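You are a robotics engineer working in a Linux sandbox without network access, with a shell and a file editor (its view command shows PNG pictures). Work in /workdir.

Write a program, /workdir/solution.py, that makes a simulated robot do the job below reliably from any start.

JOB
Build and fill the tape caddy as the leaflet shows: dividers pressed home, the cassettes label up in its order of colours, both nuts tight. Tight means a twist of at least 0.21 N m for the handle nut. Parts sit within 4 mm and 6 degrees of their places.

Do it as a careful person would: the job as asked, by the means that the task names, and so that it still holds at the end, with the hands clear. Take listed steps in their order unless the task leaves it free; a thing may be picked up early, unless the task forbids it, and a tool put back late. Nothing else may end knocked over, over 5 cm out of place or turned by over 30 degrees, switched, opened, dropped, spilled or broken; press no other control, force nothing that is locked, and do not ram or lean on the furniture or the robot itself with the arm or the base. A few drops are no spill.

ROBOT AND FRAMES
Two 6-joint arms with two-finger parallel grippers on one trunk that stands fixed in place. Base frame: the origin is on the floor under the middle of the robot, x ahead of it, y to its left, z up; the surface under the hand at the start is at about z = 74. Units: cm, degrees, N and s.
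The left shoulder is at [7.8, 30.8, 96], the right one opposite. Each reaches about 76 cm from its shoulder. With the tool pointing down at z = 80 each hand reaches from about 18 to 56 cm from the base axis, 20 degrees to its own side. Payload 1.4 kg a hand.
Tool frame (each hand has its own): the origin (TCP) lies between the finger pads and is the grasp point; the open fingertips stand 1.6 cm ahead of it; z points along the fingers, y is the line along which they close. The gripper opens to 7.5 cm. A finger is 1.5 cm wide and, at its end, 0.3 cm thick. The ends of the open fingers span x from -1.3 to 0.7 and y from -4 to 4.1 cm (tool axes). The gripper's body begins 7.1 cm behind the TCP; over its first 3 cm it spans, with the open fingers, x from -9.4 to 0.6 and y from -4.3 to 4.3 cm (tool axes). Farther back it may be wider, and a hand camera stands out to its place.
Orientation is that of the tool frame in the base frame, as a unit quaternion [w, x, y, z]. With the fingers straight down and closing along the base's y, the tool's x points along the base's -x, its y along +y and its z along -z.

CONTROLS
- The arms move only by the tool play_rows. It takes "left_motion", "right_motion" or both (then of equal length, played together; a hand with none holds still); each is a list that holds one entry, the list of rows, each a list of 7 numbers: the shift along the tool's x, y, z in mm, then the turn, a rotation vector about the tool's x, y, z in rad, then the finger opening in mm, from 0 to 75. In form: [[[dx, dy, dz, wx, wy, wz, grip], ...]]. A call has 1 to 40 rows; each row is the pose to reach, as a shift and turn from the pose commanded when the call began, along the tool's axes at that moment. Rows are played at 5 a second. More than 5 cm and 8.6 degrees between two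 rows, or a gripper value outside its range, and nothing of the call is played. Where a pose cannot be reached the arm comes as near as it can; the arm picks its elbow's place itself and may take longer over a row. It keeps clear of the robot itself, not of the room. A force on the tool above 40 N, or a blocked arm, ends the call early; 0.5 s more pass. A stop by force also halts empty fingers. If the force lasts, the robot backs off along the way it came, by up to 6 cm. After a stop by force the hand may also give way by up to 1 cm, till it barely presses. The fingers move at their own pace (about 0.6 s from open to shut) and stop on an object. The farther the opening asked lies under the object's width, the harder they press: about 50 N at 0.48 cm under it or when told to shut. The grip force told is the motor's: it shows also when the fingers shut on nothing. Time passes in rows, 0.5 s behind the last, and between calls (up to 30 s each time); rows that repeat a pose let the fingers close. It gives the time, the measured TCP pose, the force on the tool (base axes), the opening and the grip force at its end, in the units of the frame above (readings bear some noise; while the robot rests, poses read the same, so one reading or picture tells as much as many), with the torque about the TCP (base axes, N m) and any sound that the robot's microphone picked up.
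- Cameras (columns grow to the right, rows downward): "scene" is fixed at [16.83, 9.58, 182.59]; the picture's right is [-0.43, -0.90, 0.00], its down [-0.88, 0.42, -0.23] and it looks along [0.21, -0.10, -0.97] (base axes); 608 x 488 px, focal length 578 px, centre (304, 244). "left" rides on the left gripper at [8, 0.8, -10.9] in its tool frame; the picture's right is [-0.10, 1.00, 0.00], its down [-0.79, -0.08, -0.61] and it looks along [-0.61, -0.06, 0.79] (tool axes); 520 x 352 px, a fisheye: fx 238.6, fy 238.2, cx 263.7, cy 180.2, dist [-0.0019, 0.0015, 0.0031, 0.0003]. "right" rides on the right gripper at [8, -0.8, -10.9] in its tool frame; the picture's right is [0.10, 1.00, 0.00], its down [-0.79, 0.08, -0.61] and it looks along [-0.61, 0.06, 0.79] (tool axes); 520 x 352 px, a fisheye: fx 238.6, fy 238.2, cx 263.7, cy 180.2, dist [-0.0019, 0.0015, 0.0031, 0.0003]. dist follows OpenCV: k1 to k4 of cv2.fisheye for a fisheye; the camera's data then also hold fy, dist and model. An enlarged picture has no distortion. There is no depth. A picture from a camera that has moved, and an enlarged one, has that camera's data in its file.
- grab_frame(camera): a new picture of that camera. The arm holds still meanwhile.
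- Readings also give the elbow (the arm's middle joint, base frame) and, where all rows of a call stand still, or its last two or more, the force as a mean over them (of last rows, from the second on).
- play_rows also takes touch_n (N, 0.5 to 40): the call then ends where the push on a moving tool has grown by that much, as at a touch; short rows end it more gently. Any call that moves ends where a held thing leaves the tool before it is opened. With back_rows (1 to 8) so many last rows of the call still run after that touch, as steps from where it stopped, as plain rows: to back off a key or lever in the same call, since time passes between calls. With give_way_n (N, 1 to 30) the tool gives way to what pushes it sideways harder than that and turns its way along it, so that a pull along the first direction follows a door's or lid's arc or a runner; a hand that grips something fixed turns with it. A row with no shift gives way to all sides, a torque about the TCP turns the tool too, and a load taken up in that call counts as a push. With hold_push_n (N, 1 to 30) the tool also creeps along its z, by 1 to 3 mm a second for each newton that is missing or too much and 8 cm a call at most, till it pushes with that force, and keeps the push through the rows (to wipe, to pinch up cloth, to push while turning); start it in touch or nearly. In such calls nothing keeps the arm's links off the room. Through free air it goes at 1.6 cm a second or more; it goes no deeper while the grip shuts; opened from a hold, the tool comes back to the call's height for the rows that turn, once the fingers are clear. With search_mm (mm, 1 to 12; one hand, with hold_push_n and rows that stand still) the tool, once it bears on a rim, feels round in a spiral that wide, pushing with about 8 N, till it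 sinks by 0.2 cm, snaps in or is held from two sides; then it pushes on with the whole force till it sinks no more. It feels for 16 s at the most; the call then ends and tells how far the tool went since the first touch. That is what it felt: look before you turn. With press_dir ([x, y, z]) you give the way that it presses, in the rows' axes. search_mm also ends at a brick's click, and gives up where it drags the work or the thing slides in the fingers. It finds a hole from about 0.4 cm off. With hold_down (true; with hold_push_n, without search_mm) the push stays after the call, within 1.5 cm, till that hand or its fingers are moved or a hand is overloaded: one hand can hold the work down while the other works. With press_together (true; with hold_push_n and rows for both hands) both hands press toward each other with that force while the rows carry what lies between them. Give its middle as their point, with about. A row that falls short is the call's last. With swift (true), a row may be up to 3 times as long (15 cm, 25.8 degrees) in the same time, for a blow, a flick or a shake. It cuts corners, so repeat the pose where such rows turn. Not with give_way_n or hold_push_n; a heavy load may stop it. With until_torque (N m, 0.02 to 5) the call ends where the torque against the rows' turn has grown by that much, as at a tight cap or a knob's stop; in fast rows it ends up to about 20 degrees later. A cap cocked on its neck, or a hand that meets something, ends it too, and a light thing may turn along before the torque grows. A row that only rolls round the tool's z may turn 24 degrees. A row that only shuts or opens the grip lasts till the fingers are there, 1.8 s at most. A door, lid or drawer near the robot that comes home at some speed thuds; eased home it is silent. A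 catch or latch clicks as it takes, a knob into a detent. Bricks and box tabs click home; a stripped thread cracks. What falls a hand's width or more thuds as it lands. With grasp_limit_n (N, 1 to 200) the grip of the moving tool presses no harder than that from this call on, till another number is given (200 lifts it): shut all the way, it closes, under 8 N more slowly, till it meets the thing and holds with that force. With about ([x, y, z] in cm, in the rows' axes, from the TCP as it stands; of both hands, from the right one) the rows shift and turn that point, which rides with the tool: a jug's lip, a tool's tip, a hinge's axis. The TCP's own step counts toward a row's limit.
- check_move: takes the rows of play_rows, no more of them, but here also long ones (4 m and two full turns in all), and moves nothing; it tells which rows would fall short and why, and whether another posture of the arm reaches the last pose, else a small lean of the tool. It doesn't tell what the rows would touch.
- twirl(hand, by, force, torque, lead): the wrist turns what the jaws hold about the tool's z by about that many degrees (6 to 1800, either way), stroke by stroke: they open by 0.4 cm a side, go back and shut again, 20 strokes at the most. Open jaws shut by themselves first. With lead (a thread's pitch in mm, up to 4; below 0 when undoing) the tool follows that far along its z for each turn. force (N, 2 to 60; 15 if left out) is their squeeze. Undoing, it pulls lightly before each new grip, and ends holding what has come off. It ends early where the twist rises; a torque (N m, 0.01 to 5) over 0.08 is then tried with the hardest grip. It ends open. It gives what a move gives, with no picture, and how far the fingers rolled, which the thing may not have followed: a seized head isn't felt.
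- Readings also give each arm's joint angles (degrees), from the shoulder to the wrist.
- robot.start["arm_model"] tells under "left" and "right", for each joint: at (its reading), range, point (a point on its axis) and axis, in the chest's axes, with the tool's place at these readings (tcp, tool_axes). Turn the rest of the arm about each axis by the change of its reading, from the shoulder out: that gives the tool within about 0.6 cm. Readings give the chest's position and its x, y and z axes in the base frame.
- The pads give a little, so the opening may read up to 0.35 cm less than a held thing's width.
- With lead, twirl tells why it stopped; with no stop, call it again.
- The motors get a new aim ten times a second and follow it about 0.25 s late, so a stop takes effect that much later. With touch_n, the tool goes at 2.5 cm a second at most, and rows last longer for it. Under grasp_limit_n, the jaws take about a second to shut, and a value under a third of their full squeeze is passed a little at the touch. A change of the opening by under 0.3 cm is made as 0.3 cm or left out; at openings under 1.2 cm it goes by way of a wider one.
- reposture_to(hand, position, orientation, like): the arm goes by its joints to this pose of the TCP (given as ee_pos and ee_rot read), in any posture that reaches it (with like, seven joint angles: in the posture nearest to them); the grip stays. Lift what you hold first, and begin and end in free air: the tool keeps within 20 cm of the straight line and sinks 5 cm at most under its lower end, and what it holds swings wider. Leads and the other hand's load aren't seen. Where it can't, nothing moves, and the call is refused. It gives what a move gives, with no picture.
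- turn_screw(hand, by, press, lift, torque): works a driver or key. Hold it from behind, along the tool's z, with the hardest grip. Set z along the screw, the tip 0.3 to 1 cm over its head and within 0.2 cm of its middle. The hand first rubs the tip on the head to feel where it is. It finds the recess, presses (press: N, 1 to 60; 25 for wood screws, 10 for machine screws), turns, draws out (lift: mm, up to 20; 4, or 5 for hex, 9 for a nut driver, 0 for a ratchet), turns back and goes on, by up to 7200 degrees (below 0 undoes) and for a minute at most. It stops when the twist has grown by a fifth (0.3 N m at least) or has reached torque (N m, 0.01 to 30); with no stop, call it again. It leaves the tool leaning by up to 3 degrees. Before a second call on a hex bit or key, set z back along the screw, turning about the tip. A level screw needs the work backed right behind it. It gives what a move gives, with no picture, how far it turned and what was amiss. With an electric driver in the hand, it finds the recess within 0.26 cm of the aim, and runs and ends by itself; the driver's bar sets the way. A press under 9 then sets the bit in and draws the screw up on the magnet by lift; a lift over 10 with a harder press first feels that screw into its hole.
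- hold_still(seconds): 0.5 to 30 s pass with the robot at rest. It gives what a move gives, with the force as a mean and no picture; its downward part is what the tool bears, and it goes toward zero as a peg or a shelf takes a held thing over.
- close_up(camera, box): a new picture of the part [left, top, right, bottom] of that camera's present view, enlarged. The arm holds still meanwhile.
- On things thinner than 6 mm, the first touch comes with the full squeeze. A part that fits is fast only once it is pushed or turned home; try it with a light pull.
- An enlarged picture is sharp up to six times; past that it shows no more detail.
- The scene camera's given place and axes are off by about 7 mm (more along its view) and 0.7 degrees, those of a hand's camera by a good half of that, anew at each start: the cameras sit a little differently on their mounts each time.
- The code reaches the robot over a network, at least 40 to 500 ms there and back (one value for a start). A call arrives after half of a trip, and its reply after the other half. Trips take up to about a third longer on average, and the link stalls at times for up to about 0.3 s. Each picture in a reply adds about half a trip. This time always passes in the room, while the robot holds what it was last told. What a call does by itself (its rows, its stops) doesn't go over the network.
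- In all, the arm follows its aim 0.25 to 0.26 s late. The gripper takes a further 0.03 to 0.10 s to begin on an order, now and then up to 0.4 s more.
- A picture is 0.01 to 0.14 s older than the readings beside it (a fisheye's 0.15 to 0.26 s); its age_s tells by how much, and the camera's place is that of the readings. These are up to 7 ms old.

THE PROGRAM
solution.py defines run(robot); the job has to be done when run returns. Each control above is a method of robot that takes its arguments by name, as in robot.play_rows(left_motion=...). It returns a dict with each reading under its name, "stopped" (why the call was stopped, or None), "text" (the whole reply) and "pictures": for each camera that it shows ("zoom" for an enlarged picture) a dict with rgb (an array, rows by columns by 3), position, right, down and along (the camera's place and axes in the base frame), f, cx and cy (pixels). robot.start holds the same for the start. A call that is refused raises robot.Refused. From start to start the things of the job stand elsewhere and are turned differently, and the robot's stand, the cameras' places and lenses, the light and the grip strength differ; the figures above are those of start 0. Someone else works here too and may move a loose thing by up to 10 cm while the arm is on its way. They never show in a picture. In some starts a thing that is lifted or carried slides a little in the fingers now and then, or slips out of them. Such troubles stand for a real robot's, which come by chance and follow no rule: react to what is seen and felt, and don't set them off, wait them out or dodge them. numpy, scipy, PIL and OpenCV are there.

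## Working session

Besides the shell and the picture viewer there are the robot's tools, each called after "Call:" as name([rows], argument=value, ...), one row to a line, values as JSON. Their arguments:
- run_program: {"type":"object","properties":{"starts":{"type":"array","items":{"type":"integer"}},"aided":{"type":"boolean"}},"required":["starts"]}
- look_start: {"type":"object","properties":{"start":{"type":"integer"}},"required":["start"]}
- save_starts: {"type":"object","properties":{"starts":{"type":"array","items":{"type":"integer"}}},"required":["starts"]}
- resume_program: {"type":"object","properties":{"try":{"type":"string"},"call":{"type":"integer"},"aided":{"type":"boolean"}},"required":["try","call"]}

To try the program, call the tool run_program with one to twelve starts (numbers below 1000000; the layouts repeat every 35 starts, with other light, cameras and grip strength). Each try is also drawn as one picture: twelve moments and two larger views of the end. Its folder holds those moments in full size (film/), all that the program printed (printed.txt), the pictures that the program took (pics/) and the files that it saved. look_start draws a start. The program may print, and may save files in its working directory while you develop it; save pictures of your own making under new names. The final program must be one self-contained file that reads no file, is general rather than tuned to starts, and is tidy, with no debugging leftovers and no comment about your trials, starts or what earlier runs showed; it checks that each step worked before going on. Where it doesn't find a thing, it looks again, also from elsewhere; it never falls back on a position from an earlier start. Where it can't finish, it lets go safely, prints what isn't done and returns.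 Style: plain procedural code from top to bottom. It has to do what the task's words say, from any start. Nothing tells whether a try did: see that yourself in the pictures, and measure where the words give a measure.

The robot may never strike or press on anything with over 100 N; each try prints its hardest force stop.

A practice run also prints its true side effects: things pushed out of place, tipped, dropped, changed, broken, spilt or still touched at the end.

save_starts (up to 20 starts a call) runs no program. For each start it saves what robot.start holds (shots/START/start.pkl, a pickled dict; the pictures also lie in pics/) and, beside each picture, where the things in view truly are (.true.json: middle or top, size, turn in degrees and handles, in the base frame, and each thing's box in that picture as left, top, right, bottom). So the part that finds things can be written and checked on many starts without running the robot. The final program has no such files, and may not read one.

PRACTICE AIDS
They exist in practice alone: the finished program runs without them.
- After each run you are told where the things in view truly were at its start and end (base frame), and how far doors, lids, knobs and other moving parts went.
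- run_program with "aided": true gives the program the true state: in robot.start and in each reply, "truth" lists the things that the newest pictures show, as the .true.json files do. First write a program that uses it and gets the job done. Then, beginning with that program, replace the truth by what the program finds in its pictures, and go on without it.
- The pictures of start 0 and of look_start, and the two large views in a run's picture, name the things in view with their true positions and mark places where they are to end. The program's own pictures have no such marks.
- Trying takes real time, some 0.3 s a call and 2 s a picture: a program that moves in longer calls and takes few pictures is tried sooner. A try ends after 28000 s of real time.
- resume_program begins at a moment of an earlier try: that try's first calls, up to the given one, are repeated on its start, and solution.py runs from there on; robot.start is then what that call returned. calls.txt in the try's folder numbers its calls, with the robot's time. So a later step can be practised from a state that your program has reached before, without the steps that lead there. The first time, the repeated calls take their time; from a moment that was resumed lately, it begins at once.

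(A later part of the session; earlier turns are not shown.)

```bash
cd /workdir && cat src/move.py src/plan.py src/goal.py
```

```text
# ---------------------------------------------------------------- moving without touching

ROOM = {"snaps": 0}
LINK = {}


def other(hand):
    return HANDS[hand == "left"]


def obstacles(without=()):
    """Boxes to keep off: the robot's stand, the walls at the table's ends and all things not in a hand.
    While a thing's place is unknown, all the space in which it could stand counts too."""
    ends = min(ROOM["outline"][:, 1].min(), -55), max(ROOM["outline"][:, 1].max(), 58)
    boxes = [(shift([4, 0, 85]), np.array([13.0, 50.0, 8.0]))] + [(shift([6, y, 96]), np.full(3, 9.0)) for y in (-30, 30)]
    boxes += [(shift([40, y + 21 * np.sign(y), 100]), np.array([70.0, 20.0, 70.0])) for y in ends]
    if ROOM.get("unsure"):
        boxes.append((shift([60, 0, TABLE]), np.array([40.0, 80.0, 11.0])))
    if "leaflet" not in THING:
        boxes.append((shift([80, 0, TABLE]), np.array([20.0, 50.0, 28.0])))
    for name, thing in THING.items():
        if name not in without and PARENT[name] not in HANDS:
            T = where(name)
            boxes += [(T @ Tb, half) for Tb, half in thing["blocks"]]
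    return boxes


def place_balls(T, balls):
    points = balls[:, :3] @ np.swapaxes(T[..., :3, :3], -1, -2) + T[..., None, :3, 3]
    return np.concatenate([points, np.broadcast_to(balls[:, 3:], points.shape[:-1] + (1,))], -1)


def box_gap(points, T, half):
    d = np.abs((points - T[:3, 3]) @ T[:3, :3]) - half
    return np.linalg.norm(np.maximum(d, 0), axis=-1) + np.minimum(d.max(-1), 0)


def clearance(balls, boxes, limit=3.0):
    """The least distance, up to limit, from balls (..., n, 4) to the table and the boxes."""
    flat = balls.reshape(-1, 4)
    x, y, low, wide = flat[:, 0], flat[:, 1], flat[:, 2] - flat[:, 3] - limit, flat[:, 3] + limit
    gap = np.minimum(low + limit - TABLE, limit)
    if len(flat):
        left, right = (flat[:, :2] - wide[:, None]).min(0), (flat[:, :2] + wide[:, None]).max(0)
        for T, half in boxes:
            reach, c = np.abs(T[:3, :3]) @ half, T[:3, 3]
            if (c[:2] + reach[:2] > left).all() and (c[:2] - reach[:2] < right).all():
                near = np.flatnonzero((low < c[2] + reach[2]) & (np.abs(y - c[1]) < reach[1] + wide))
                near = near[np.abs(x[near] - c[0]) < reach[0] + wide[near]]
                gap[near] = np.minimum(gap[near], box_gap(flat[near, :3], T, half) - flat[near, 3])
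    return gap.reshape(balls.shape[:-1]).min(-1)


def tool_at(hand, q):
    return foot_error(hand) @ forward(hand, q + VALUE[hand + " zero"])[0]


def carried_balls(hand):
    balls = hand_balls(hand, round(max(ARM[hand]["gap"], ARM[hand]["grip"] / 10), 1))
    held = ARM[hand]["held"]
    return balls if held is None else np.vstack([balls, place_balls(VALUE[held], part_balls(THING[held]["kind"]))])


def bulk(hand, q):
    """A whole arm as a few big balls, to keep the two arms apart."""
    side = 0.85 if hand == "left" else -0.85
    tool = [(0, 0, 0, 3.0), (-2, 3, -4, 4.0), (-2, -3, -4, 4.0), (-7, 3, -7, 4.0), (-7, -3, -7, 4.0),
            (-4.4, 0, -12, 4.5), (3, side, -12, 2.5), (8.6, side, -11.8, 2.5)]
    held = ARM[hand]["held"]
    if held is not None:
        tool += [(*p[:3], 1.0) for p in place_balls(VALUE[held], part_balls(THING[held]["kind"]))[::5]]
    return np.concatenate([place_balls(tool_at(hand, q), np.array(tool)), arm_balls(hand, q)], -2)


def arms_gap(mine, theirs):
    d = np.linalg.norm(mine[..., :, None, :3] - theirs[:, :3], axis=-1) - mine[..., :, None, 3] - theirs[:, 3]
    return d.min((-1, -2))


def posture_gap(hand, q, boxes, limit=3.0):
    """The clearance of an arm, with what it carries, from the room and from the other arm."""
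    gap = clearance(np.concatenate([place_balls(tool_at(hand, q), carried_balls(hand)), arm_balls(hand, q)[..., :-3, :]],
                                   -2), boxes, limit)
    theirs = bulk(other(hand), np.array([ARM[other(hand)]["joints"], *ARM[other(hand)]["claims"]])).reshape(-1, 4)
    return np.minimum(gap, arms_gap(bulk(hand, q), theirs) - 1.5)


def travel(a, b):
    """About how far the gripper moves between two postures, in cm."""
    return np.linalg.norm((b - a) * [50, 50, 38, 25, 22, 12], axis=-1)


def between(a, b, step):
    n = int(travel(a, b) / step) + 1
    return a + np.outer(np.arange(1, n + 1) / n, b - a)


def find_route(hand, goal):
    """Corner postures of a clear way to the goal posture, or None. The margin may shrink near both ends."""
    start, boxes, rng = ARM[hand]["joints"], obstacles(), np.random.default_rng(0)
    ends = posture_gap(hand, np.array([start, goal]), boxes)

    def clear(corners, margin):
        for step in (6.0, 1.0):
            q = np.vstack([between(a, b, step) for a, b in zip(corners, corners[1:])])
            need = np.minimum(margin, np.minimum(ends[0] - 0.15 + 0.12 * travel(start, q),
                                                 ends[1] - 0.15 + 0.12 * travel(goal, q)))
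            if (posture_gap(hand, q, boxes) < need).any():
                return False
        return True

    def above(q, height):
        """A posture higher up, its tool leaning further if the wrist's range asks for it."""
        T = tool_at(hand, q)
        out = unit((T[:3, 3] - ARM[hand]["foot"]) * [1, 1, 0])
        for lean in np.arange(0, 50, 8) * DEG:
            higher, room = solve(hand, pose(rot(lean * np.cross(out, UP)) @ T[:3, :3], T[:3, 3] + height * UP))
            if room > 1:
                return higher
        return q + np.array([0, -height / 50, 0, 0, 0, 0])

    low, high = ARM[hand]["range"].T + np.array([[0.05], [-0.05]])
    routes = [[start, goal]]
    routes += [[start, above(start, a), above(goal, b), goal] for a in (0, 4, 9, 15, 22) for b in (0, 4, 9, 15, 22)]
    routes.sort(key=lambda corners: sum(map(travel, corners, corners[1:])))
    for margin in (2.5, 1.2):
        for corners in routes:
            if clear(corners, margin):
                return corners
        for k in range(120):
            first, last = above(start, rng.uniform(0, 18)), above(goal, rng.uniform(0, 18))
            via = (first + last) / 2 + rng.normal([0, -0.2, 0, 0, 0, 0], [0.25, 0.2, 0.3, 0.4, 0.4, 0.4])
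            corners = [start, first, np.clip(via, low, high), last, goal]
            if clear(corners, margin):
                return corners
    return None


def take_in(reply):
    for hand in HANDS:
        note_joints(hand, inverse(hand, read_pose(reply, hand))[0])
        ARM[hand]["gap"] = reply[hand + "_finger_gap"]
        ARM[hand]["force"] = np.array(reply.get(hand + "_mean force", reply[hand + "_force"]))
    ROOM["snaps"] += "snap" in str(reply.get("heard"))
    return reply


def cut_short(reply):
    return bool(reply["stopped"]) or any("reach" in key for key in reply)


def play(hand, poses, **options):
    """Play commanded poses as rows, in as many calls as it takes. Gives the last reply."""
    a, poses = ARM[hand], list(poses)
    while True:
        rows = []
        for T in poses[:40]:
            d = offset(a["command"], T)
            if np.linalg.norm(d[3:]) > 2.6:
                break
            rows.append([float(x) for x in (*(10 * d[:3]), *d[3:], a["grip"])])
        reply = take_in(LINK["robot"].play_rows(**{hand + "_motion": [rows]}, **options))
        a["command"], poses = poses[len(rows) - 1], poses[len(rows):]
        if cut_short(reply):
            a["command"] = read_pose(reply, hand)
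        if cut_short(reply) or not poses:
            return reply


def rows_through(hand, postures, step):
    """Commanded poses along a fine chain of postures: at most step cm apart, and closer at both ends."""
    T = np.concatenate([ARM[hand]["command"][None], forward(hand, postures)[0]])
    d = inv(T[:-1]) @ T[1:]
    turn = np.arccos(np.clip((np.trace(d[:, :3, :3], axis1=1, axis2=2) - 1) / 2, -1, 1))
    length = np.r_[0, np.cumsum(np.maximum(np.linalg.norm(d[:, :3, 3], axis=1) / step, turn / (6.5 * DEG)))]
    marks, at = [], 0.0
    while at < length[-1]:
        at += min(1.0, 0.3 + 0.6 * at, 0.25 + 0.4 * (length[-1] - at))
        marks.append(min(np.searchsorted(length, at), len(T) - 1))
    return list(T[marks]) + [T[-1]]


def go(hand, goal, short=0):
    """Move to a posture round whatever is in the way, or to so many cm short of it. Tells whether it got there."""
    corners = find_route(hand, goal)
    if corners is None:
        return False
    corners[0] = inverse(hand, ARM[hand]["command"])[0]
    chain = np.vstack([between(a, b, 0.25) for a, b in zip(corners, corners[1:])])
    chain = chain[:max(len(chain) - 4 * short, 0)]
    if len(chain) and cut_short(play(hand, rows_through(hand, chain, 3.0 if ARM[hand]["held"] else 4.2))):
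        return False
    ARM[hand]["unrest"] = ARM[hand]["unrest"][-30:] + [abs(ARM[hand]["force"][2])]
    return True


def line(A, B, step, turn=4 * DEG):
    d = offset(A, B)
    n = int(max(np.linalg.norm(d[:3]) / step, np.linalg.norm(d[3:]) / turn)) + 1
    return [moved(A, d * k / n) for k in range(1, n + 1)]


def reading_for(hand, T):
    return forward(hand, solve_exactly(hand, T))[0]


def slide(hand, T, step=1.0, **options):
    """Move the true tool straight to T."""
    goal = reading_for(hand, T)
    return play(hand, line(ARM[hand]["command"], goal, step) + [goal], **options)


def set_grip(hand, cm, **options):
    ARM[hand]["grip"] = float(np.clip(10 * cm, 0, 75))
    return play(hand, [ARM[hand]["command"]] * 3, **options)


PARK = np.radians([-35, -16, 114, 74, 90, 0])


def park(hand):
    return travel(ARM[hand]["joints"], PARK) < 2 or go(hand, PARK)


def reach(hand, goal, also=(), short=0):
    """Go to a posture. The other arm first makes way if it is near that one or those that are to follow."""
    theirs = bulk(other(hand), ARM[other(hand)]["joints"])
    if arms_gap(bulk(hand, np.array([goal, *also])), theirs).min() < 3.5:
        park(other(hand))
    return go(hand, goal, short) or park(other(hand)) and go(hand, goal, short)


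def nudge(hand, T, step=0.6, gain=1.0):
    """Move the true tool straight to T, keeping the lead that the command has over the arm."""
    goal = moved(ARM[hand]["command"], gain * offset(where(hand), T))
    return play(hand, line(ARM[hand]["command"], goal, step) + [goal])


def lag(hand):
    """How far the tool stands above its command; it grows with what the tool presses on."""
    return forward(hand, ARM[hand]["joints"])[0][2, 3] - ARM[hand]["command"][2, 3]


def rise(hand, height):
    """Lift the tool straight up, as far as the arm allows."""
    T = where(hand)
    heights = np.linspace(0, height, 12)
    room = solve(hand, shift(np.outer(heights, UP)) @ T)[1]
    top = heights[max(np.argmax(np.r_[room[1:], -1] < 0.5), 1)]
    start = ARM[hand]["command"]
    low, high = (reading_for(hand, shift(h * UP) @ T) for h in (min(top, 1.0), top))
    return play(hand, line(start, low, 0.5) + line(low, high, 1.2) + [high])


# ---------------------------------------------------------------- choosing grasps and regrasps

PAD = np.array([(x, 0, z, 0) for z in np.arange(1.45, -1.6, -0.3) for x in np.arange(0.45, -0.7 - 0.85 * (1.6 - z), -0.3)])
ROUND = ("nut", "bottle")
PICK_PATH = [shift(h * UP) for h in (0, 1.5, 3.5)]


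@lru_cache(None)
def grasps(kind):
    """Tool poses in a part's frame, with the width to grip and a cost for each."""
    half, found, angles = np.array(SIZE[kind]) / 2, [], np.arange(72) * 5 * DEG
    palm = np.array([(x, 0, -5.6, 0) for x in range(-9, 2)])
    for i in ([1] if kind in ROUND else np.flatnonzero(half < 3.5)):
        plane = [(i + 1) % 3, (i + 2) % 3]
        face = dict(nut=np.array([0.5, 0.7]), bottle=np.array([1.5, 0.7])).get(kind, half[plane])
        spots = [np.linspace(-1, 1, min(2 * int(h / 1.6) + 3, 9)) * (h - min(0.9, 0.5 * h)) for h in face]
        spots = dict(nut=[(0, 0.15, 0.3), (-0.2, 0, 0.2)], bottle=[(-0.8, 0, 0.7), (0,)]).get(kind, spots)
        for sign in ((1,) if kind in ROUND else (1, -1)):
            R = np.zeros((72, 3, 3))
            R[:, i, 1], R[:, plane, 2] = sign, np.column_stack([np.cos(angles), np.sin(angles)])
            R[:, :, 0] = np.cross(R[:, :, 1], R[:, :, 2])
            for centre in np.stack(np.meshgrid(*spots), -1).reshape(-1, 2) @ np.eye(3)[plane]:
                T = pose(R, centre - R[:, :, 2])
                pads = place_balls(T, PAD)[..., :3]
                inside = (np.abs(pads[..., plane]) < face).all(-1)
                area = 0.09 * inside.sum(1)
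                middle = (pads * inside[..., None]).sum(1) / np.maximum(inside.sum(1), 1)[:, None]
                cost = 0.35 / np.maximum(area, 0.3) + 0.03 * np.linalg.norm(middle, axis=1) + 0.25 * (area > 5)
                cost += 0.6 * (half[i] > 3.2) + (1.5 * np.abs(middle[:, 0]) if kind in ROUND else 0)
                ok = (area > 0.55) & (box_gap(place_balls(T, palm)[..., :3], np.eye(4), half).min(1) > 0.3)
                found += [(g, 2 * half[i], c) for g, c in zip(T[ok], cost[ok])]
    return tuple(np.array(v) for v in zip(*found))


def opening_for(kind, width):
    return np.minimum(width + (0.9 if kind == "cassette" else 1.4), 7.5)


@lru_cache(None)
def rests(kind):
    """The ways a part may be put down on the table: its pose, a cost for how easily it tips, and the grasps
    that keep the fingers level and the gripper off the table."""
    half, G, found = np.array(SIZE[kind]) / 2, grasps(kind)[0], []
    turns = [(0, 0, 0), (0, 90, 0), (0, -90, 0), (180, 0, 0), (90, 0, 0), (-90, 0, 0)]
    for R in [rot(np.radians(turn)) for turn in turns[:1 if kind in ROUND else 6]]:
        extent = np.abs(R) @ half
        T = pose(R, UP * (TABLE + extent[2]))
        ok = (np.abs((T @ G)[:, 2, 1]) < 0.1) & ((T @ G)[:, 2, 2] < 0.1)
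        ok[ok] = clearance(place_balls(T @ G[ok], hand_balls("left", 3.0)), []) > 0.17
        if extent[2] / extent[:2].min() < 6.5:
            found.append((T, 0.04 * extent[2] / extent[:2].min(), ok))
    return found


def reach_cost(hand, T, path):
    """A cost for tool poses from the room in the arm's joints along a path; infinite where there is none."""
    room = np.min([solve(hand, step @ T)[1] for step in path], 0)
    cost = 0.5 * np.clip(1 - room / 16, 0, 1) ** 2 + 0.15 * (1 + T[..., 2, 2]) + 0.6 * (room < 4)
    return np.where(room > 1.5, cost, np.inf)


def crowd_cost(hand, T, opening, path, boxes):
    """A cost for tool poses from how near the gripper and the arm come to other things along a path."""
    gap = np.full(len(T), 1.5)
    for step in path:
        for width in np.unique(opening):
            some = np.flatnonzero((opening == width) & (gap > 0.17))
            there = step @ T[some]
            balls = [place_balls(there, hand_balls(hand, width)), arm_balls(hand, solve(hand, there)[0])[..., :5, :]]
            gap[some] = np.minimum(gap[some], clearance(np.concatenate(balls, -2), boxes, 1.5))
    return np.where(gap > 0.17, 0.25 * (1 - gap / 1.5) + 0.06 / np.maximum(gap, 0.1), np.inf)


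def free_spots(kind, boxes, count):
    """Places on the table, spread out, with the most room round them."""
    x, y = np.meshgrid(np.arange(24, 62, 1.5), np.arange(-48, 48, 1.5))
    P = np.column_stack([x.ravel(), y.ravel(), np.full(x.size, TABLE + 0.5)])
    room = np.min([box_gap(P, T, half) for T, half in boxes], 0)
    near, far = np.sort([np.hypot(*(P - ARM[hand]["foot"])[:, :2].T) for hand in HANDS], 0)
    need = min(max(SIZE[kind][:2]) / 2, 5)
    score = np.minimum(room, 11) - 0.4 * np.maximum(near - 42, 0) - 0.04 * np.maximum(far - 48, 0)
    score[(room < need + 1.5) | (table_margin(P) < need + 2)] = -np.inf
    spots = []
    for k in range(count):
        best = np.argmax(score - 0.5 * np.maximum(far - 48, 0) * (k % 3 == 1))
        if np.isfinite(score[best]):
            spots.append(P[best] * [1, 1, 0])
            score -= 6 * np.exp(-np.sum((P - P[best]) ** 2, 1) / 7.0 ** 2)
            score[best] = -np.inf
    return spots


def table_poses(kind, boxes, count):
    """Poses in which a part could be put down: (pose, cost, usable grasps, number of the place)."""
    found = []
    for n, spot in enumerate(free_spots(kind, boxes, count)):
        near = [(T, half) for T, half in boxes if box_gap(spot + TABLE * UP, T, half) < max(SIZE[kind]) + 2]
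        for rest, toll, usable in rests(kind):
            T = shift(spot) @ spin(np.arange(0, 360, 20) * DEG) @ rest
            P = place_balls(T, part_balls(kind))[..., :3]
            room = np.min([table_margin(P).min(1)] + [box_gap(P, *block).min(1) for block in near], 0)
            found += [(t, toll, usable, n if kind in ROUND else len(found) + k) for k, t in enumerate(T[room > 1.3])]
    return found


def plan_transfer(name, goals, path, liking=None, without=(), spots=9, whim=0.0):
    """The cheapest chain of picks and puts that brings a part to one of the goal poses, where the hand follows
    the path. Gives the cost and a list of steps (hand, pose picked at, grasp, width, pose put at)."""
    kind, holder = THING[name]["kind"], PARENT[name]
    boxes, (G, width, own) = obstacles([name, *without]), grasps(kind)
    own = own + whim * RANDOM.random(len(own))
    starts = [where(name) @ spin(a * DEG) for a in range(0, 360, 15 if kind in ROUND else 360)]
    if holder in HANDS:
        G, width, own = np.r_[G, [inv(VALUE[name])]], np.r_[width, THING[name]["width"]], np.r_[own, 0]
        starts = starts[:1]
    places, n = starts + list(goals), len(G)
    ends, group = len(places), [0] * len(starts) + [1] * len(goals)

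    def costs(T, some, steps):
        return np.concatenate([reach_cost(hand, T @ G[some], steps) + own[some] + 0.5 for hand in HANDS], -1)

    def check(k, columns, row):
        """Add to a place's costs what its surroundings ask."""
        for h, hand in enumerate(HANDS):
            some = np.flatnonzero((columns // n == h) & np.isfinite(row))
            g, at_goal = columns[some] % n, group[k] == 1
            row[some] += crowd_cost(hand, places[k] @ G[g], opening_for(kind, width[g]), path if at_goal else PICK_PATH, boxes)
            row[some] += liking(places[k], G[g]) if liking and at_goal else 0

    def cheapest(M):
        at, trail, best = np.where(np.equal(group, 0), 0.0, np.inf), [], (np.inf, [])
        for _ in range(4):
            holding = (at[:, None] + M).min(0)
            put = (holding + M).min(1)
            trail.append((at, holding, put))
            k = np.argmin(np.where(np.equal(group, 1), put, np.inf))
            if group[k] == 1 and put[k] < best[0]:
                best = (put[k], [])
                for step in range(len(trail) - 1, -1, -1):
                    g = np.argmin(trail[step][1] + M[k])
                    source = np.argmin(trail[step][0] + M[:, g])
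                    best[1].insert(0, (source, g, k))
                    k = np.argmin(np.where(np.equal(group, group[source]), trail[step - 1][2], np.inf))
            at = np.full(max(group) + 1, np.inf)
            np.minimum.at(at, group, put)
            at[:2] = np.inf
            at = at[group]
            if at.min() + 1.4 > best[0]:
                break
        return best

    columns, M = np.arange(2 * n), np.full((ends, 2 * n), np.inf, np.float32)
    for k, T in enumerate(places):
        some = np.flatnonzero((np.abs((T @ G)[:, 2, 1]) < 0.5) & ((T @ G)[:, 2, 2] < 0.25))
        if k == 0 and holder in HANDS:
            M[0, HANDS.index(holder) * n + n - 1] = 0
            continue
        M[k, np.r_[some, some + n]] = costs(T, some, path if group[k] else PICK_PATH[::2])
        check(k, columns, M[k])
    total, chain = cheapest(M)
    first, last = M[:len(starts)].min(0), M[len(starts):].min(0)
    if total > 3.4 and spots and np.isfinite(first.min() + last.min()):
        staged, rng = table_poses(kind, boxes, spots), np.random.default_rng(0)
        usable = {id(u): np.r_[u, True][:n] for _, _, u, _ in staged}
        wanted = np.zeros(n, bool)
        for u in usable.values():
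            for cost in (*first.reshape(2, n), *last.reshape(2, n), own):
                order = np.argsort(np.where(u, cost + 0.4 * rng.random(n), np.inf))[:22]
                wanted[order[np.isfinite(cost[order])]] = True
        some = np.flatnonzero(wanted | (first.reshape(2, n).min(0) == 0))
        columns = np.r_[some, some + n]
        M = np.vstack([M[:, columns], np.full((len(staged), len(columns)), np.inf, np.float32)])
        places, group = places + [p[0] for p in staged], group + [2 + p[3] for p in staged]
        for key, u in usable.items():
            rows, inner = np.flatnonzero([id(p[2]) == key for p in staged]), np.flatnonzero(u[some])
            T = np.array(places)[ends + rows, None]
            cost = costs(T, some[inner], PICK_PATH[::2]) + staged[rows[0]][1] + 0.15
            cost[np.tile((np.abs((T @ G[some[inner]])[..., 2, 1]) > 0.35), 2)] = np.inf
            M[np.ix_(ends + rows, np.r_[inner, inner + len(some)])] = cost
        checked = set(range(ends))
        while True:
            total, chain = cheapest(M)
            doubtful = {k for step in chain for k in step[::2]} - checked
            if not doubtful:
                break
            for k in doubtful:
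                check(k, columns, M[k])
            checked |= doubtful
            if len(checked) > ends + 250:
                M[[k not in checked for k in range(len(M))]] = np.inf
    return total, [(HANDS[columns[g] // n], places[a], G[columns[g] % n], width[columns[g] % n], places[b]) for a, g, b in chain]


# ---------------------------------------------------------------- where the parts belong

SEAT = dict(divider=PLATE + 1.9, upright=PLATE + 5.25, cassette=PLATE + 3.45, handle=PLATE + 11.3,
            nut=ROD_TOP + 0.42, bottle=4.42)
ENTRY = dict(divider=1.1, upright=13.4, cassette=3.8, handle=2.9, nut=0.6, bottle=1.2)
HOVER = dict(divider=4.5, upright=15.0, cassette=8.0, handle=4.5, nut=2.6, bottle=4.0)


def about(point, angle):
    """A turn about the plumb line through a point."""
    return shift(point) @ spin(angle) @ shift(-np.asarray(point))


def fitting_path(kind, seat):
    """The moves, from its seat, that a part makes on its way in."""
    path = [up(h) for h in np.unique([0, ENTRY[kind] / 2, ENTRY[kind] + 0.4, HOVER[kind]])]
    return path + [about(seat[:3, 3], -a * DEG) for a in (35, 70) if kind == "nut"]


def plan_fitting(name, x, **options):
    """Plan how to bring a part to its seat at x along the base."""
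    kind = THING[name]["kind"]
    seat = where("base") @ shift([x, 0, SEAT[kind]])
    goals = [seat @ spin(a * DEG) for a in range(0, 360, 15 if kind in ROUND else 180)]
    goals += [T @ pose(rot([np.pi, 0, 0]), 0 * UP) for T in goals if kind == "handle"]

    def liking(T, G):
        """Hold a part by its thin sides, and one that must be pressed home where the push goes through it."""
        across = np.abs(G[:, 1 if kind == "handle" else 0, 1]) < 0.9
        return 2.0 * across * (kind not in ROUND) + 1.5 * (1 + (T @ G)[:, 2, 2]) * (1 if kind == "divider" else 0.3)

    return plan_transfer(name, goals, fitting_path(kind, seat), liking, **options)
```

```bash
cd /workdir && cat src/survey.py src/act.py
```

```text
# ---------------------------------------------------------------- the survey

DIVIDERS = ["divider %d" % k for k in range(1, 7)]
UPRIGHTS, NUTS = ["upright 1", "upright 2"], ["nut 1", "nut 2"]
LOOSE = ["leaflet", "base", "rack", "handle", "bottle"] + UPRIGHTS + DIVIDERS + NUTS


def find_missing(camera, names):
    """Look for those of the things whose place is unknown. Tells whether all are known now."""
    if any(name not in THING for name in names):
        pic, failed = snapshot(camera), set()
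        map_table(pic)
        for name in names:
            kind = "cassette" if name in COLOURS else name.split()[0]
            if name not in THING and name.split()[0] not in failed:
                if not find_in(pic, name, kind, name if name in COLOURS else None):
                    failed.add(name.split()[0])
        keep(pic, list(THING))
    return all(name in THING for name in names)


def step_aside(hand):
    """Swing an arm to where it hides least of the table from the scene camera."""
    x, y = np.meshgrid(np.arange(27, 70, 3.0), np.arange(-50, 52, 3.0))
    P = np.column_stack([x.ravel(), y.ravel(), np.full(x.size, TABLE + 1)])
    eye, now = where("scene camera")[:3, 3], ARM[hand]["joints"]
    q = np.radians(RANDOM.uniform([-125, -35, 85, 60, 90, 0], [-20, 15, 130, 80, 90, 0], (60, 6)))
    q = q[(posture_gap(hand, q, obstacles()) > 2.5) & (tool_at(hand, q)[:, 2, 2] < -0.8)]
    cost = travel(now, q) / 3000
    for k, posture in enumerate(q):
        ARM[hand]["joints"] = posture
        cost[k] += np.mean(cast(eye, unit(P - eye), arm_solids(hand))[1] >= 0)
    ARM[hand]["joints"] = now
    return any(go(hand, posture) for posture in q[np.argsort(cost)[:3]])


def nearer_hand(point):
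    return HANDS[int(point[1] < 0)]


def view_from_above(hand, point, distances):
    patch = point + np.array([(x, y, 0) for x in (-7, 0, 7) for y in (-7, 0, 7)])
    q = find_view(hand, patch, distances, hidden=list(THING), slopes=(40, 88))
    return q is not None and reach(hand, q)


def search(names, near=None):
    """Look for things with every camera, from more and more places. Tells whether all were found."""
    before, ROOM["unsure"] = ROOM.get("unsure"), True
    spots = [np.array([x, y, TABLE]) for x in (58, 36) for y in (0, 25, -25, 45, -45)]
    spots = [near] * 2 + sorted(spots, key=lambda p: np.linalg.norm(p - near)) if near is not None else spots
    found = find_missing("scene", names)
    for k, spot in enumerate(spots + spots[::-1]):
        hand = nearer_hand(spot) if k % 2 == 0 or abs(spot[1]) > 15 else other(nearer_hand(spot))
        if not found and ARM[hand]["held"] is None and view_from_above(hand, spot, (26, 36)):
            found = find_missing(hand, names)
        if not found and k in (2, len(spots)):
            for hand in HANDS:
                step_aside(hand)
            found = find_missing("scene", names)
    ROOM["unsure"] = before
    return found


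def calibrate(hand):
    """Learn an arm's true geometry by looking at the base from several sides."""
    pics, sights, good = [], [], 0

    def liking(sight):
        return sum(3 * np.exp(-np.sum((sight - earlier) ** 2, 1) / 0.3) for earlier in sights) + 0 * sight[:, 0]

    for k in range(9):
        q = find_view(hand, corners_of("base"), (32, 42) if good < 2 else (24, 36), liking, ["base"])
        if good < 5 and q is not None and reach(hand, q):
            sights.append(unit(where("base")[:3, 3] - where(hand + " camera")[:3, 3]))
            pics.append(snapshot(hand))
            fit = fit_thing(pics[-1], "base")
            if fit["share"] < 0.6:
                fit = max(fit, *[fit_thing(pics[-1], "base", variances(cm, 2 * cm)) for cm in (1.0, 2.5)], key=lambda f: f["share"])
            log("calibrate", hand, fit["share"], fit["count"], fit["surprise"], fit["change"] * [1, 1, 1, 57, 57, 57])
            if fit["share"] > 0.5:
                believe(fit)
                good += 1
            keep(pics[-1], ["base"])
        if good == 3 and q is not None:
            find_missing(hand, LOOSE)
        if good == 5:
            break
    return bool(pics) and calibrate_mount(hand, pics) and good >= 3


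def read_colours(pic, spots, hidden):
    """The colours at seven groups of points, each colour once, or None if the picture leaves doubt."""
    P = apply(inv(where(pic["camera"] + " camera")), spots)
    uv, dist = project(pic, P), np.linalg.norm(P, axis=-1)
    depth = cast(0 * UP, unit(P).reshape(-1, 3), surroundings(pic, [hidden]))[0].reshape(dist.shape)
    seen, tone = in_view(pic, uv, 3) & (depth > dist - 0.5), pick_pixels(tones(pic), uv)
    if seen.sum(1).min() < 3:
        return None
    distance = np.array([[np.median(np.linalg.norm((t[s] - TONE[c][0]) / TONE[c][1] * [1, 1, 0.5], axis=1))
                          for c in COLOURS] for t, s in zip(tone, seen)])
    order = linear_sum_assignment(distance)[1]
    log("colours", hidden, [COLOURS[k] for k in order], distance[range(7), order], np.sort(distance)[:, 1])
    return [COLOURS[k] for k in order] if (distance.argmin(1) == order).all() and distance[range(7), order].max() < 2.5 else None


def colours_on(name, spots):
    """Read a row of colours on a thing, with the scene camera or else from nearer."""
    for camera in ("scene", "left", "right", "left", "right", "left"):
        flat = apply(where(name), spots.reshape(-1, 3))
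        if camera in HANDS:
            q = find_view(camera, flat[::5], (22, 42), hidden=[name], slopes=(20, 60) if name == "leaflet" else (55, 88))
            if q is None or not reach(camera, q):
                continue
        pic = snapshot(camera, flat, 25)
        found = track(pic, name) and read_colours(pic, apply(where(name), spots), name)
        keep(pic, [name])
        if found:
            return found
    return None


def survey():
    """Find all things, calibrate both arms and read the colours. Gives the leaflet's order, or None."""
    ROOM.update(lens=LINK["robot"].start["pictures"]["scene"], unsure=True)
    map_table(adopt(ROOM["lens"], "scene"))
    for hand in HANDS:
        step_aside(hand)
    find_missing("scene", LOOSE)
    if not search(["leaflet", "base"]):
        return None
    for hand in HANDS:
        if not calibrate(hand) and not calibrate(hand):
            return None
    search(LOOSE)
    patch = np.array([(x, side * y, 0) for x in (-0.3, 0, 0.3) for y in (3.8, 4.3, 4.8) for side in (-1, 1)])
    drawn = np.array([[MIDDLE + PITCH * (k - 3), 0, 0] + patch for k in range(7)])
    order = colours_on("leaflet", PANEL + 0.518 * drawn[..., [2, 0, 1]] * [1, -1, 1])
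    racked = "rack" in THING and colours_on("rack", np.array([slot + 3.45 * UP + patch for slot in RACK_SLOTS]))
    for colour, slot in zip(racked or (), RACK_SLOTS):
        add_thing(colour, "cassette", shift(slot), variances([0.1, 0.15, 0.03], [0.1, 1.0, 0.7]), colour, "rack")
        THING["rack"]["shape"] = THING["rack"]["shape"][:1]
    ROOM["unsure"] = False
    return order if racked else None


# ---------------------------------------------------------------- picking up and putting down

SQUEEZE = dict(divider=200, upright=200, handle=200, cassette=20, nut=30, bottle=12)
LAST_SEEN = {}


STIFFNESS = np.array([4.0, 3.6, 3.6, 0.23, 0.25, 0.2]) / DEG


def feel(hand):
    """What the arm reads now, to be compared with later readings."""
    return np.clip(ARM[hand]["force"][2], -3, 3) / 2, min(lag(hand), 0.4)


def touching(hand, free=(0.0, 0.0), more=0.0):
    """Whether the tool bears on something, by a force beyond what the joints' friction shows in free air."""
    least = max(3.5, 3 * np.median(ARM[hand]["unrest"])) + more
    return ARM[hand]["force"][2] > free[0] + least and lag(hand) > free[1] + 0.05 or lag(hand) > free[1] + 0.9


def levers(hand, q, point):
    """The joints' torques, in N m, for each newton along x, y and z at a point given in the tool frame."""
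    T, points, axes = forward(hand, q)
    return np.cross(axes, (apply(T, point) - points) / 100)


def bent(hand):
    """How far the load bends the arm upward, which its motors don't read."""
    lever = levers(hand, ARM[hand]["joints"], 0 * UP)[:, 2]
    return 100 * lever @ (VALUE[hand + " sag"] * lever) * max(ARM[hand]["force"][2] - 1.5, 0)


def push(hand, rest, point, force):
    """Command the soft joints beyond a posture so that a point of the tool pushes straight down with a force."""
    low, high = ARM[hand]["range"].T + np.array([[0.02], [-0.02]])
    T = forward(hand, np.clip(rest - force * levers(hand, rest, point)[:, 2] / STIFFNESS, low, high))[0]
    return play(hand, line(ARM[hand]["command"], T, 0.4, 2 * DEG) + [T])


def relax(hand):
    """Take the command back to where the arm is, till it hardly presses."""
    for _ in range(4):
        T = forward(hand, ARM[hand]["joints"])[0]
        if np.linalg.norm(ARM[hand]["force"]) < 4 and np.abs(offset(T, ARM[hand]["command"])[3:]).max() < DEG:
            break
        play(hand, line(ARM[hand]["command"], T, 0.5) + [T])


def settle(hand, goal, points, tolerance):
    """Correct the tool's pose till points that ride with it are this near to their places."""
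    for _ in range(7):
        miss = np.linalg.norm((apply(where(hand), points) - apply(goal, points)) * [1, 1, 0.3], axis=1).max()
        if miss < tolerance or np.linalg.norm(ARM[hand]["force"]) > 14:
            break
        nudge(hand, goal, gain=1.0 if miss > 0.3 else 0.75)
        tolerance *= 1.12
    log("settled", _, miss, ARM[hand]["force"])


def sink(hand, depth, step=0.5, aim=None):
    """Move the command straight down, whatever the tool meets, and sideways halfway to over the pose aimed at."""
    T, command = where(hand), ARM[hand]["command"]
    over = T if aim is None else moved(T, 0.5 * offset(T, up(T[2, 3] - aim[2, 3]) @ aim))
    goal = command @ inv(reading_for(hand, T)) @ reading_for(hand, up(-depth) @ over)
    return play(hand, line(command, goal, step) + [goal])


def workable(hand, T, path, name, opening):
    """Whether the arm can follow a path without the gripper or the arm touching other things."""
    there = np.array(path) @ T
    q, room = solve(hand, there)
    balls = [place_balls(there, hand_balls(hand, round(opening, 1))), arm_balls(hand, q)[..., :5, :]]
    return room.min() > 0.3 and clearance(np.concatenate(balls, -2), obstacles([name])).min() > 0.03


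def hover_height(hand, T, least):
    """The lowest height over a tool pose at which the hand is in free air, or the freest within reach."""
    heights = least + np.arange(0, 7, 0.75)
    q, room = solve(hand, up(heights) @ T)
    gap = clearance(place_balls(up(heights) @ T, carried_balls(hand)), obstacles(), 1.5)
    return heights[np.argmax(np.where(np.minimum.accumulate(room) > 0.5, gap, -9))]


def holding(name):
    return name in THING and PARENT[name] in HANDS and ARM[PARENT[name]]["gap"] > THING[name]["width"] - 0.5


def forget(name):
    """A thing isn't where it was thought to be: from now on its place is unknown."""
    log("LOST", name)
    LAST_SEEN[name] = where(name)[:3, 3] * [1, 1, 0] + TABLE * UP
    if PARENT[name] in HANDS:
        ARM[PARENT[name]].update(held=None, grip=75.0)
    PARENT[name] = None
    del THING[name]


def check_things(camera, names, **options):
    """Look, and forget the things that are gone. Tells whether all are still there."""
    gone = [name for name, verdict in look(camera, names, holes=True, **options).items()
            if verdict is False and PARENT[name] in (None, "rack") and name not in ("base", "rack", "leaflet")]
    for name in gone:
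        forget(name)
    return not gone


def check_hold(name):
    """Look how a part lies in the fingers now. Tells whether it is still there."""
    if not holding(name):
        forget(name)
        return False
    loosen(name, slack(name, 0.04, 0.5))
    look(PARENT[name], [name], holes=True)
    return True


def over_base(name):
    return box_gap(where(name)[:3, 3] * [1, 1, 0] + (TABLE + 1) * UP, where("base"), np.array([16.6, 6.6, 2])) < 0


def pick(name, hand, start, G, width):
    """Grip a part and lift it. Tells whether that worked."""
    kind, a = THING[name]["kind"], ARM[hand]
    turn_block(name, pose((inv(where(name)) @ start)[:3, :3], 0 * UP) if kind in ROUND else np.eye(4))
    a["grip"] = 10 * opening_for(kind, width)
    tips = np.array([(0, s * a["grip"] / 20, 1.5) for s in (-1, 1)])
    for short in (12, 0):
        T = where(name) @ G
        height = hover_height(hand, T, 2.0)
        if not reach(hand, solve_exactly(hand, up(height) @ T), [solve_exactly(hand, T)], short):
            return False
        loosen(name, slack(name, 0.03, 0.3))
        if not check_things(hand, [name], neighbours=True, border=120 if short else 30):
            return False
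        if np.abs(offset(T, where(name) @ G) / [1, 1, 1, 0.2, 0.2, 0.2]).max() > 1.2:
            return False
        if not workable(hand, where(name) @ G, PICK_PATH, name, a["grip"] / 10):
            log("not workable")
            return False
    settle(hand, up(height) @ where(name) @ G, tips, 0.2)
    for level in np.linspace(height, 0, int(height / 1.3) + 2)[1:]:
        nudge(hand, up(level) @ where(name) @ G)
        if touching(hand, more=3):
            log("BLOCKED on pick", level, lag(hand), a["force"])
            rise(hand, height)
            return False
    look(hand, [name])
    settle(hand, where(name) @ G, tips, 0.13)
    set_grip(hand, 0, grasp_limit_n=SQUEEZE[kind])
    log("gripped", name, a["gap"], width)
    if not width - 0.4 < a["gap"] < width + 0.25:
        set_grip(hand, opening_for(kind, width))
        loosen(name, slack(name, 0.4, 6))
        rise(hand, height)
        return False
    take_hold(name, hand, width)
    rise(hand, HOVER[kind] + 0.5 if kind == "cassette" or T[2, 3] > TABLE + 1 and over_base(name) else 3.5)
    return check_hold(name)


def take_hold(name, hand, width):
    """Tell the filter that the fingers have shut on a part, which lies flat and centred between them."""
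    attach(name, hand)
    ARM[hand]["held"], THING[name]["width"] = name, width
    T = VALUE[name]
    A = adjoint(inv(T))
    loosen(name, A @ variances([0.03, 0.3, 0.03], [3, 0.6, 3]) @ A.T)
    axis = T[:3, np.argmax(np.abs(T[1, :3]))]
    T = pose(rot(np.cross(axis * np.sign(axis[1]), [0, 1, 0])), 0 * UP) @ T
    observe(hand, name, shift([0, -T[1, 3], 0]) @ T, A @ variances([5, 0.04, 5], [0.4, 30, 0.4]) @ A.T)


def let_go(name, parent, rest, noise):
    """Open the fingers; the part then rests at about this pose in its new parent's frame. Lifts the hand clear."""
    hand = PARENT[name]
    relax(hand)
    attach(name, parent)
    loosen(name, variances(0.1, 1.5))
    observe(parent, name, rest, noise)
    ARM[hand]["held"] = None
    set_grip(hand, opening_for(THING[name]["kind"], THING[name]["width"]))
    rise(hand, hover_height(hand, where(hand), 3.0) + 0.5)


def put(name, goal):
    """Set a held part down on the table. Tells whether that worked."""
    hand = PARENT[name]
    T = goal @ inv(VALUE[name])
    height = hover_height(hand, T, 2.5)
    there = reach(hand, solve_exactly(hand, up(height) @ T), [solve_exactly(hand, T)])
    if not check_hold(name) or not there:
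        return False
    T = goal @ inv(VALUE[name])
    if not workable(hand, T, PICK_PATH, name, opening_for(THING[name]["kind"], THING[name]["width"])):
        log("not workable")
        return False
    nudge(hand, up(0.55) @ T, 1.0)
    settle(hand, up(0.55) @ T, apply(VALUE[name], part_balls(THING[name]["kind"])[::5, :3]), 0.25)
    free = feel(hand)
    for _ in range(7):
        sink(hand, 0.22, 0.15)
        log("put", where(name)[2, 3] - goal[2, 3], lag(hand), ARM[hand]["force"])
        if touching(hand, free) or where(name)[2, 3] < goal[2, 3] - 0.12:
            break
    let_go(name, None, goal, level_cov(goal, 5, 30))
    return check_things(hand, [name], border=30)
```

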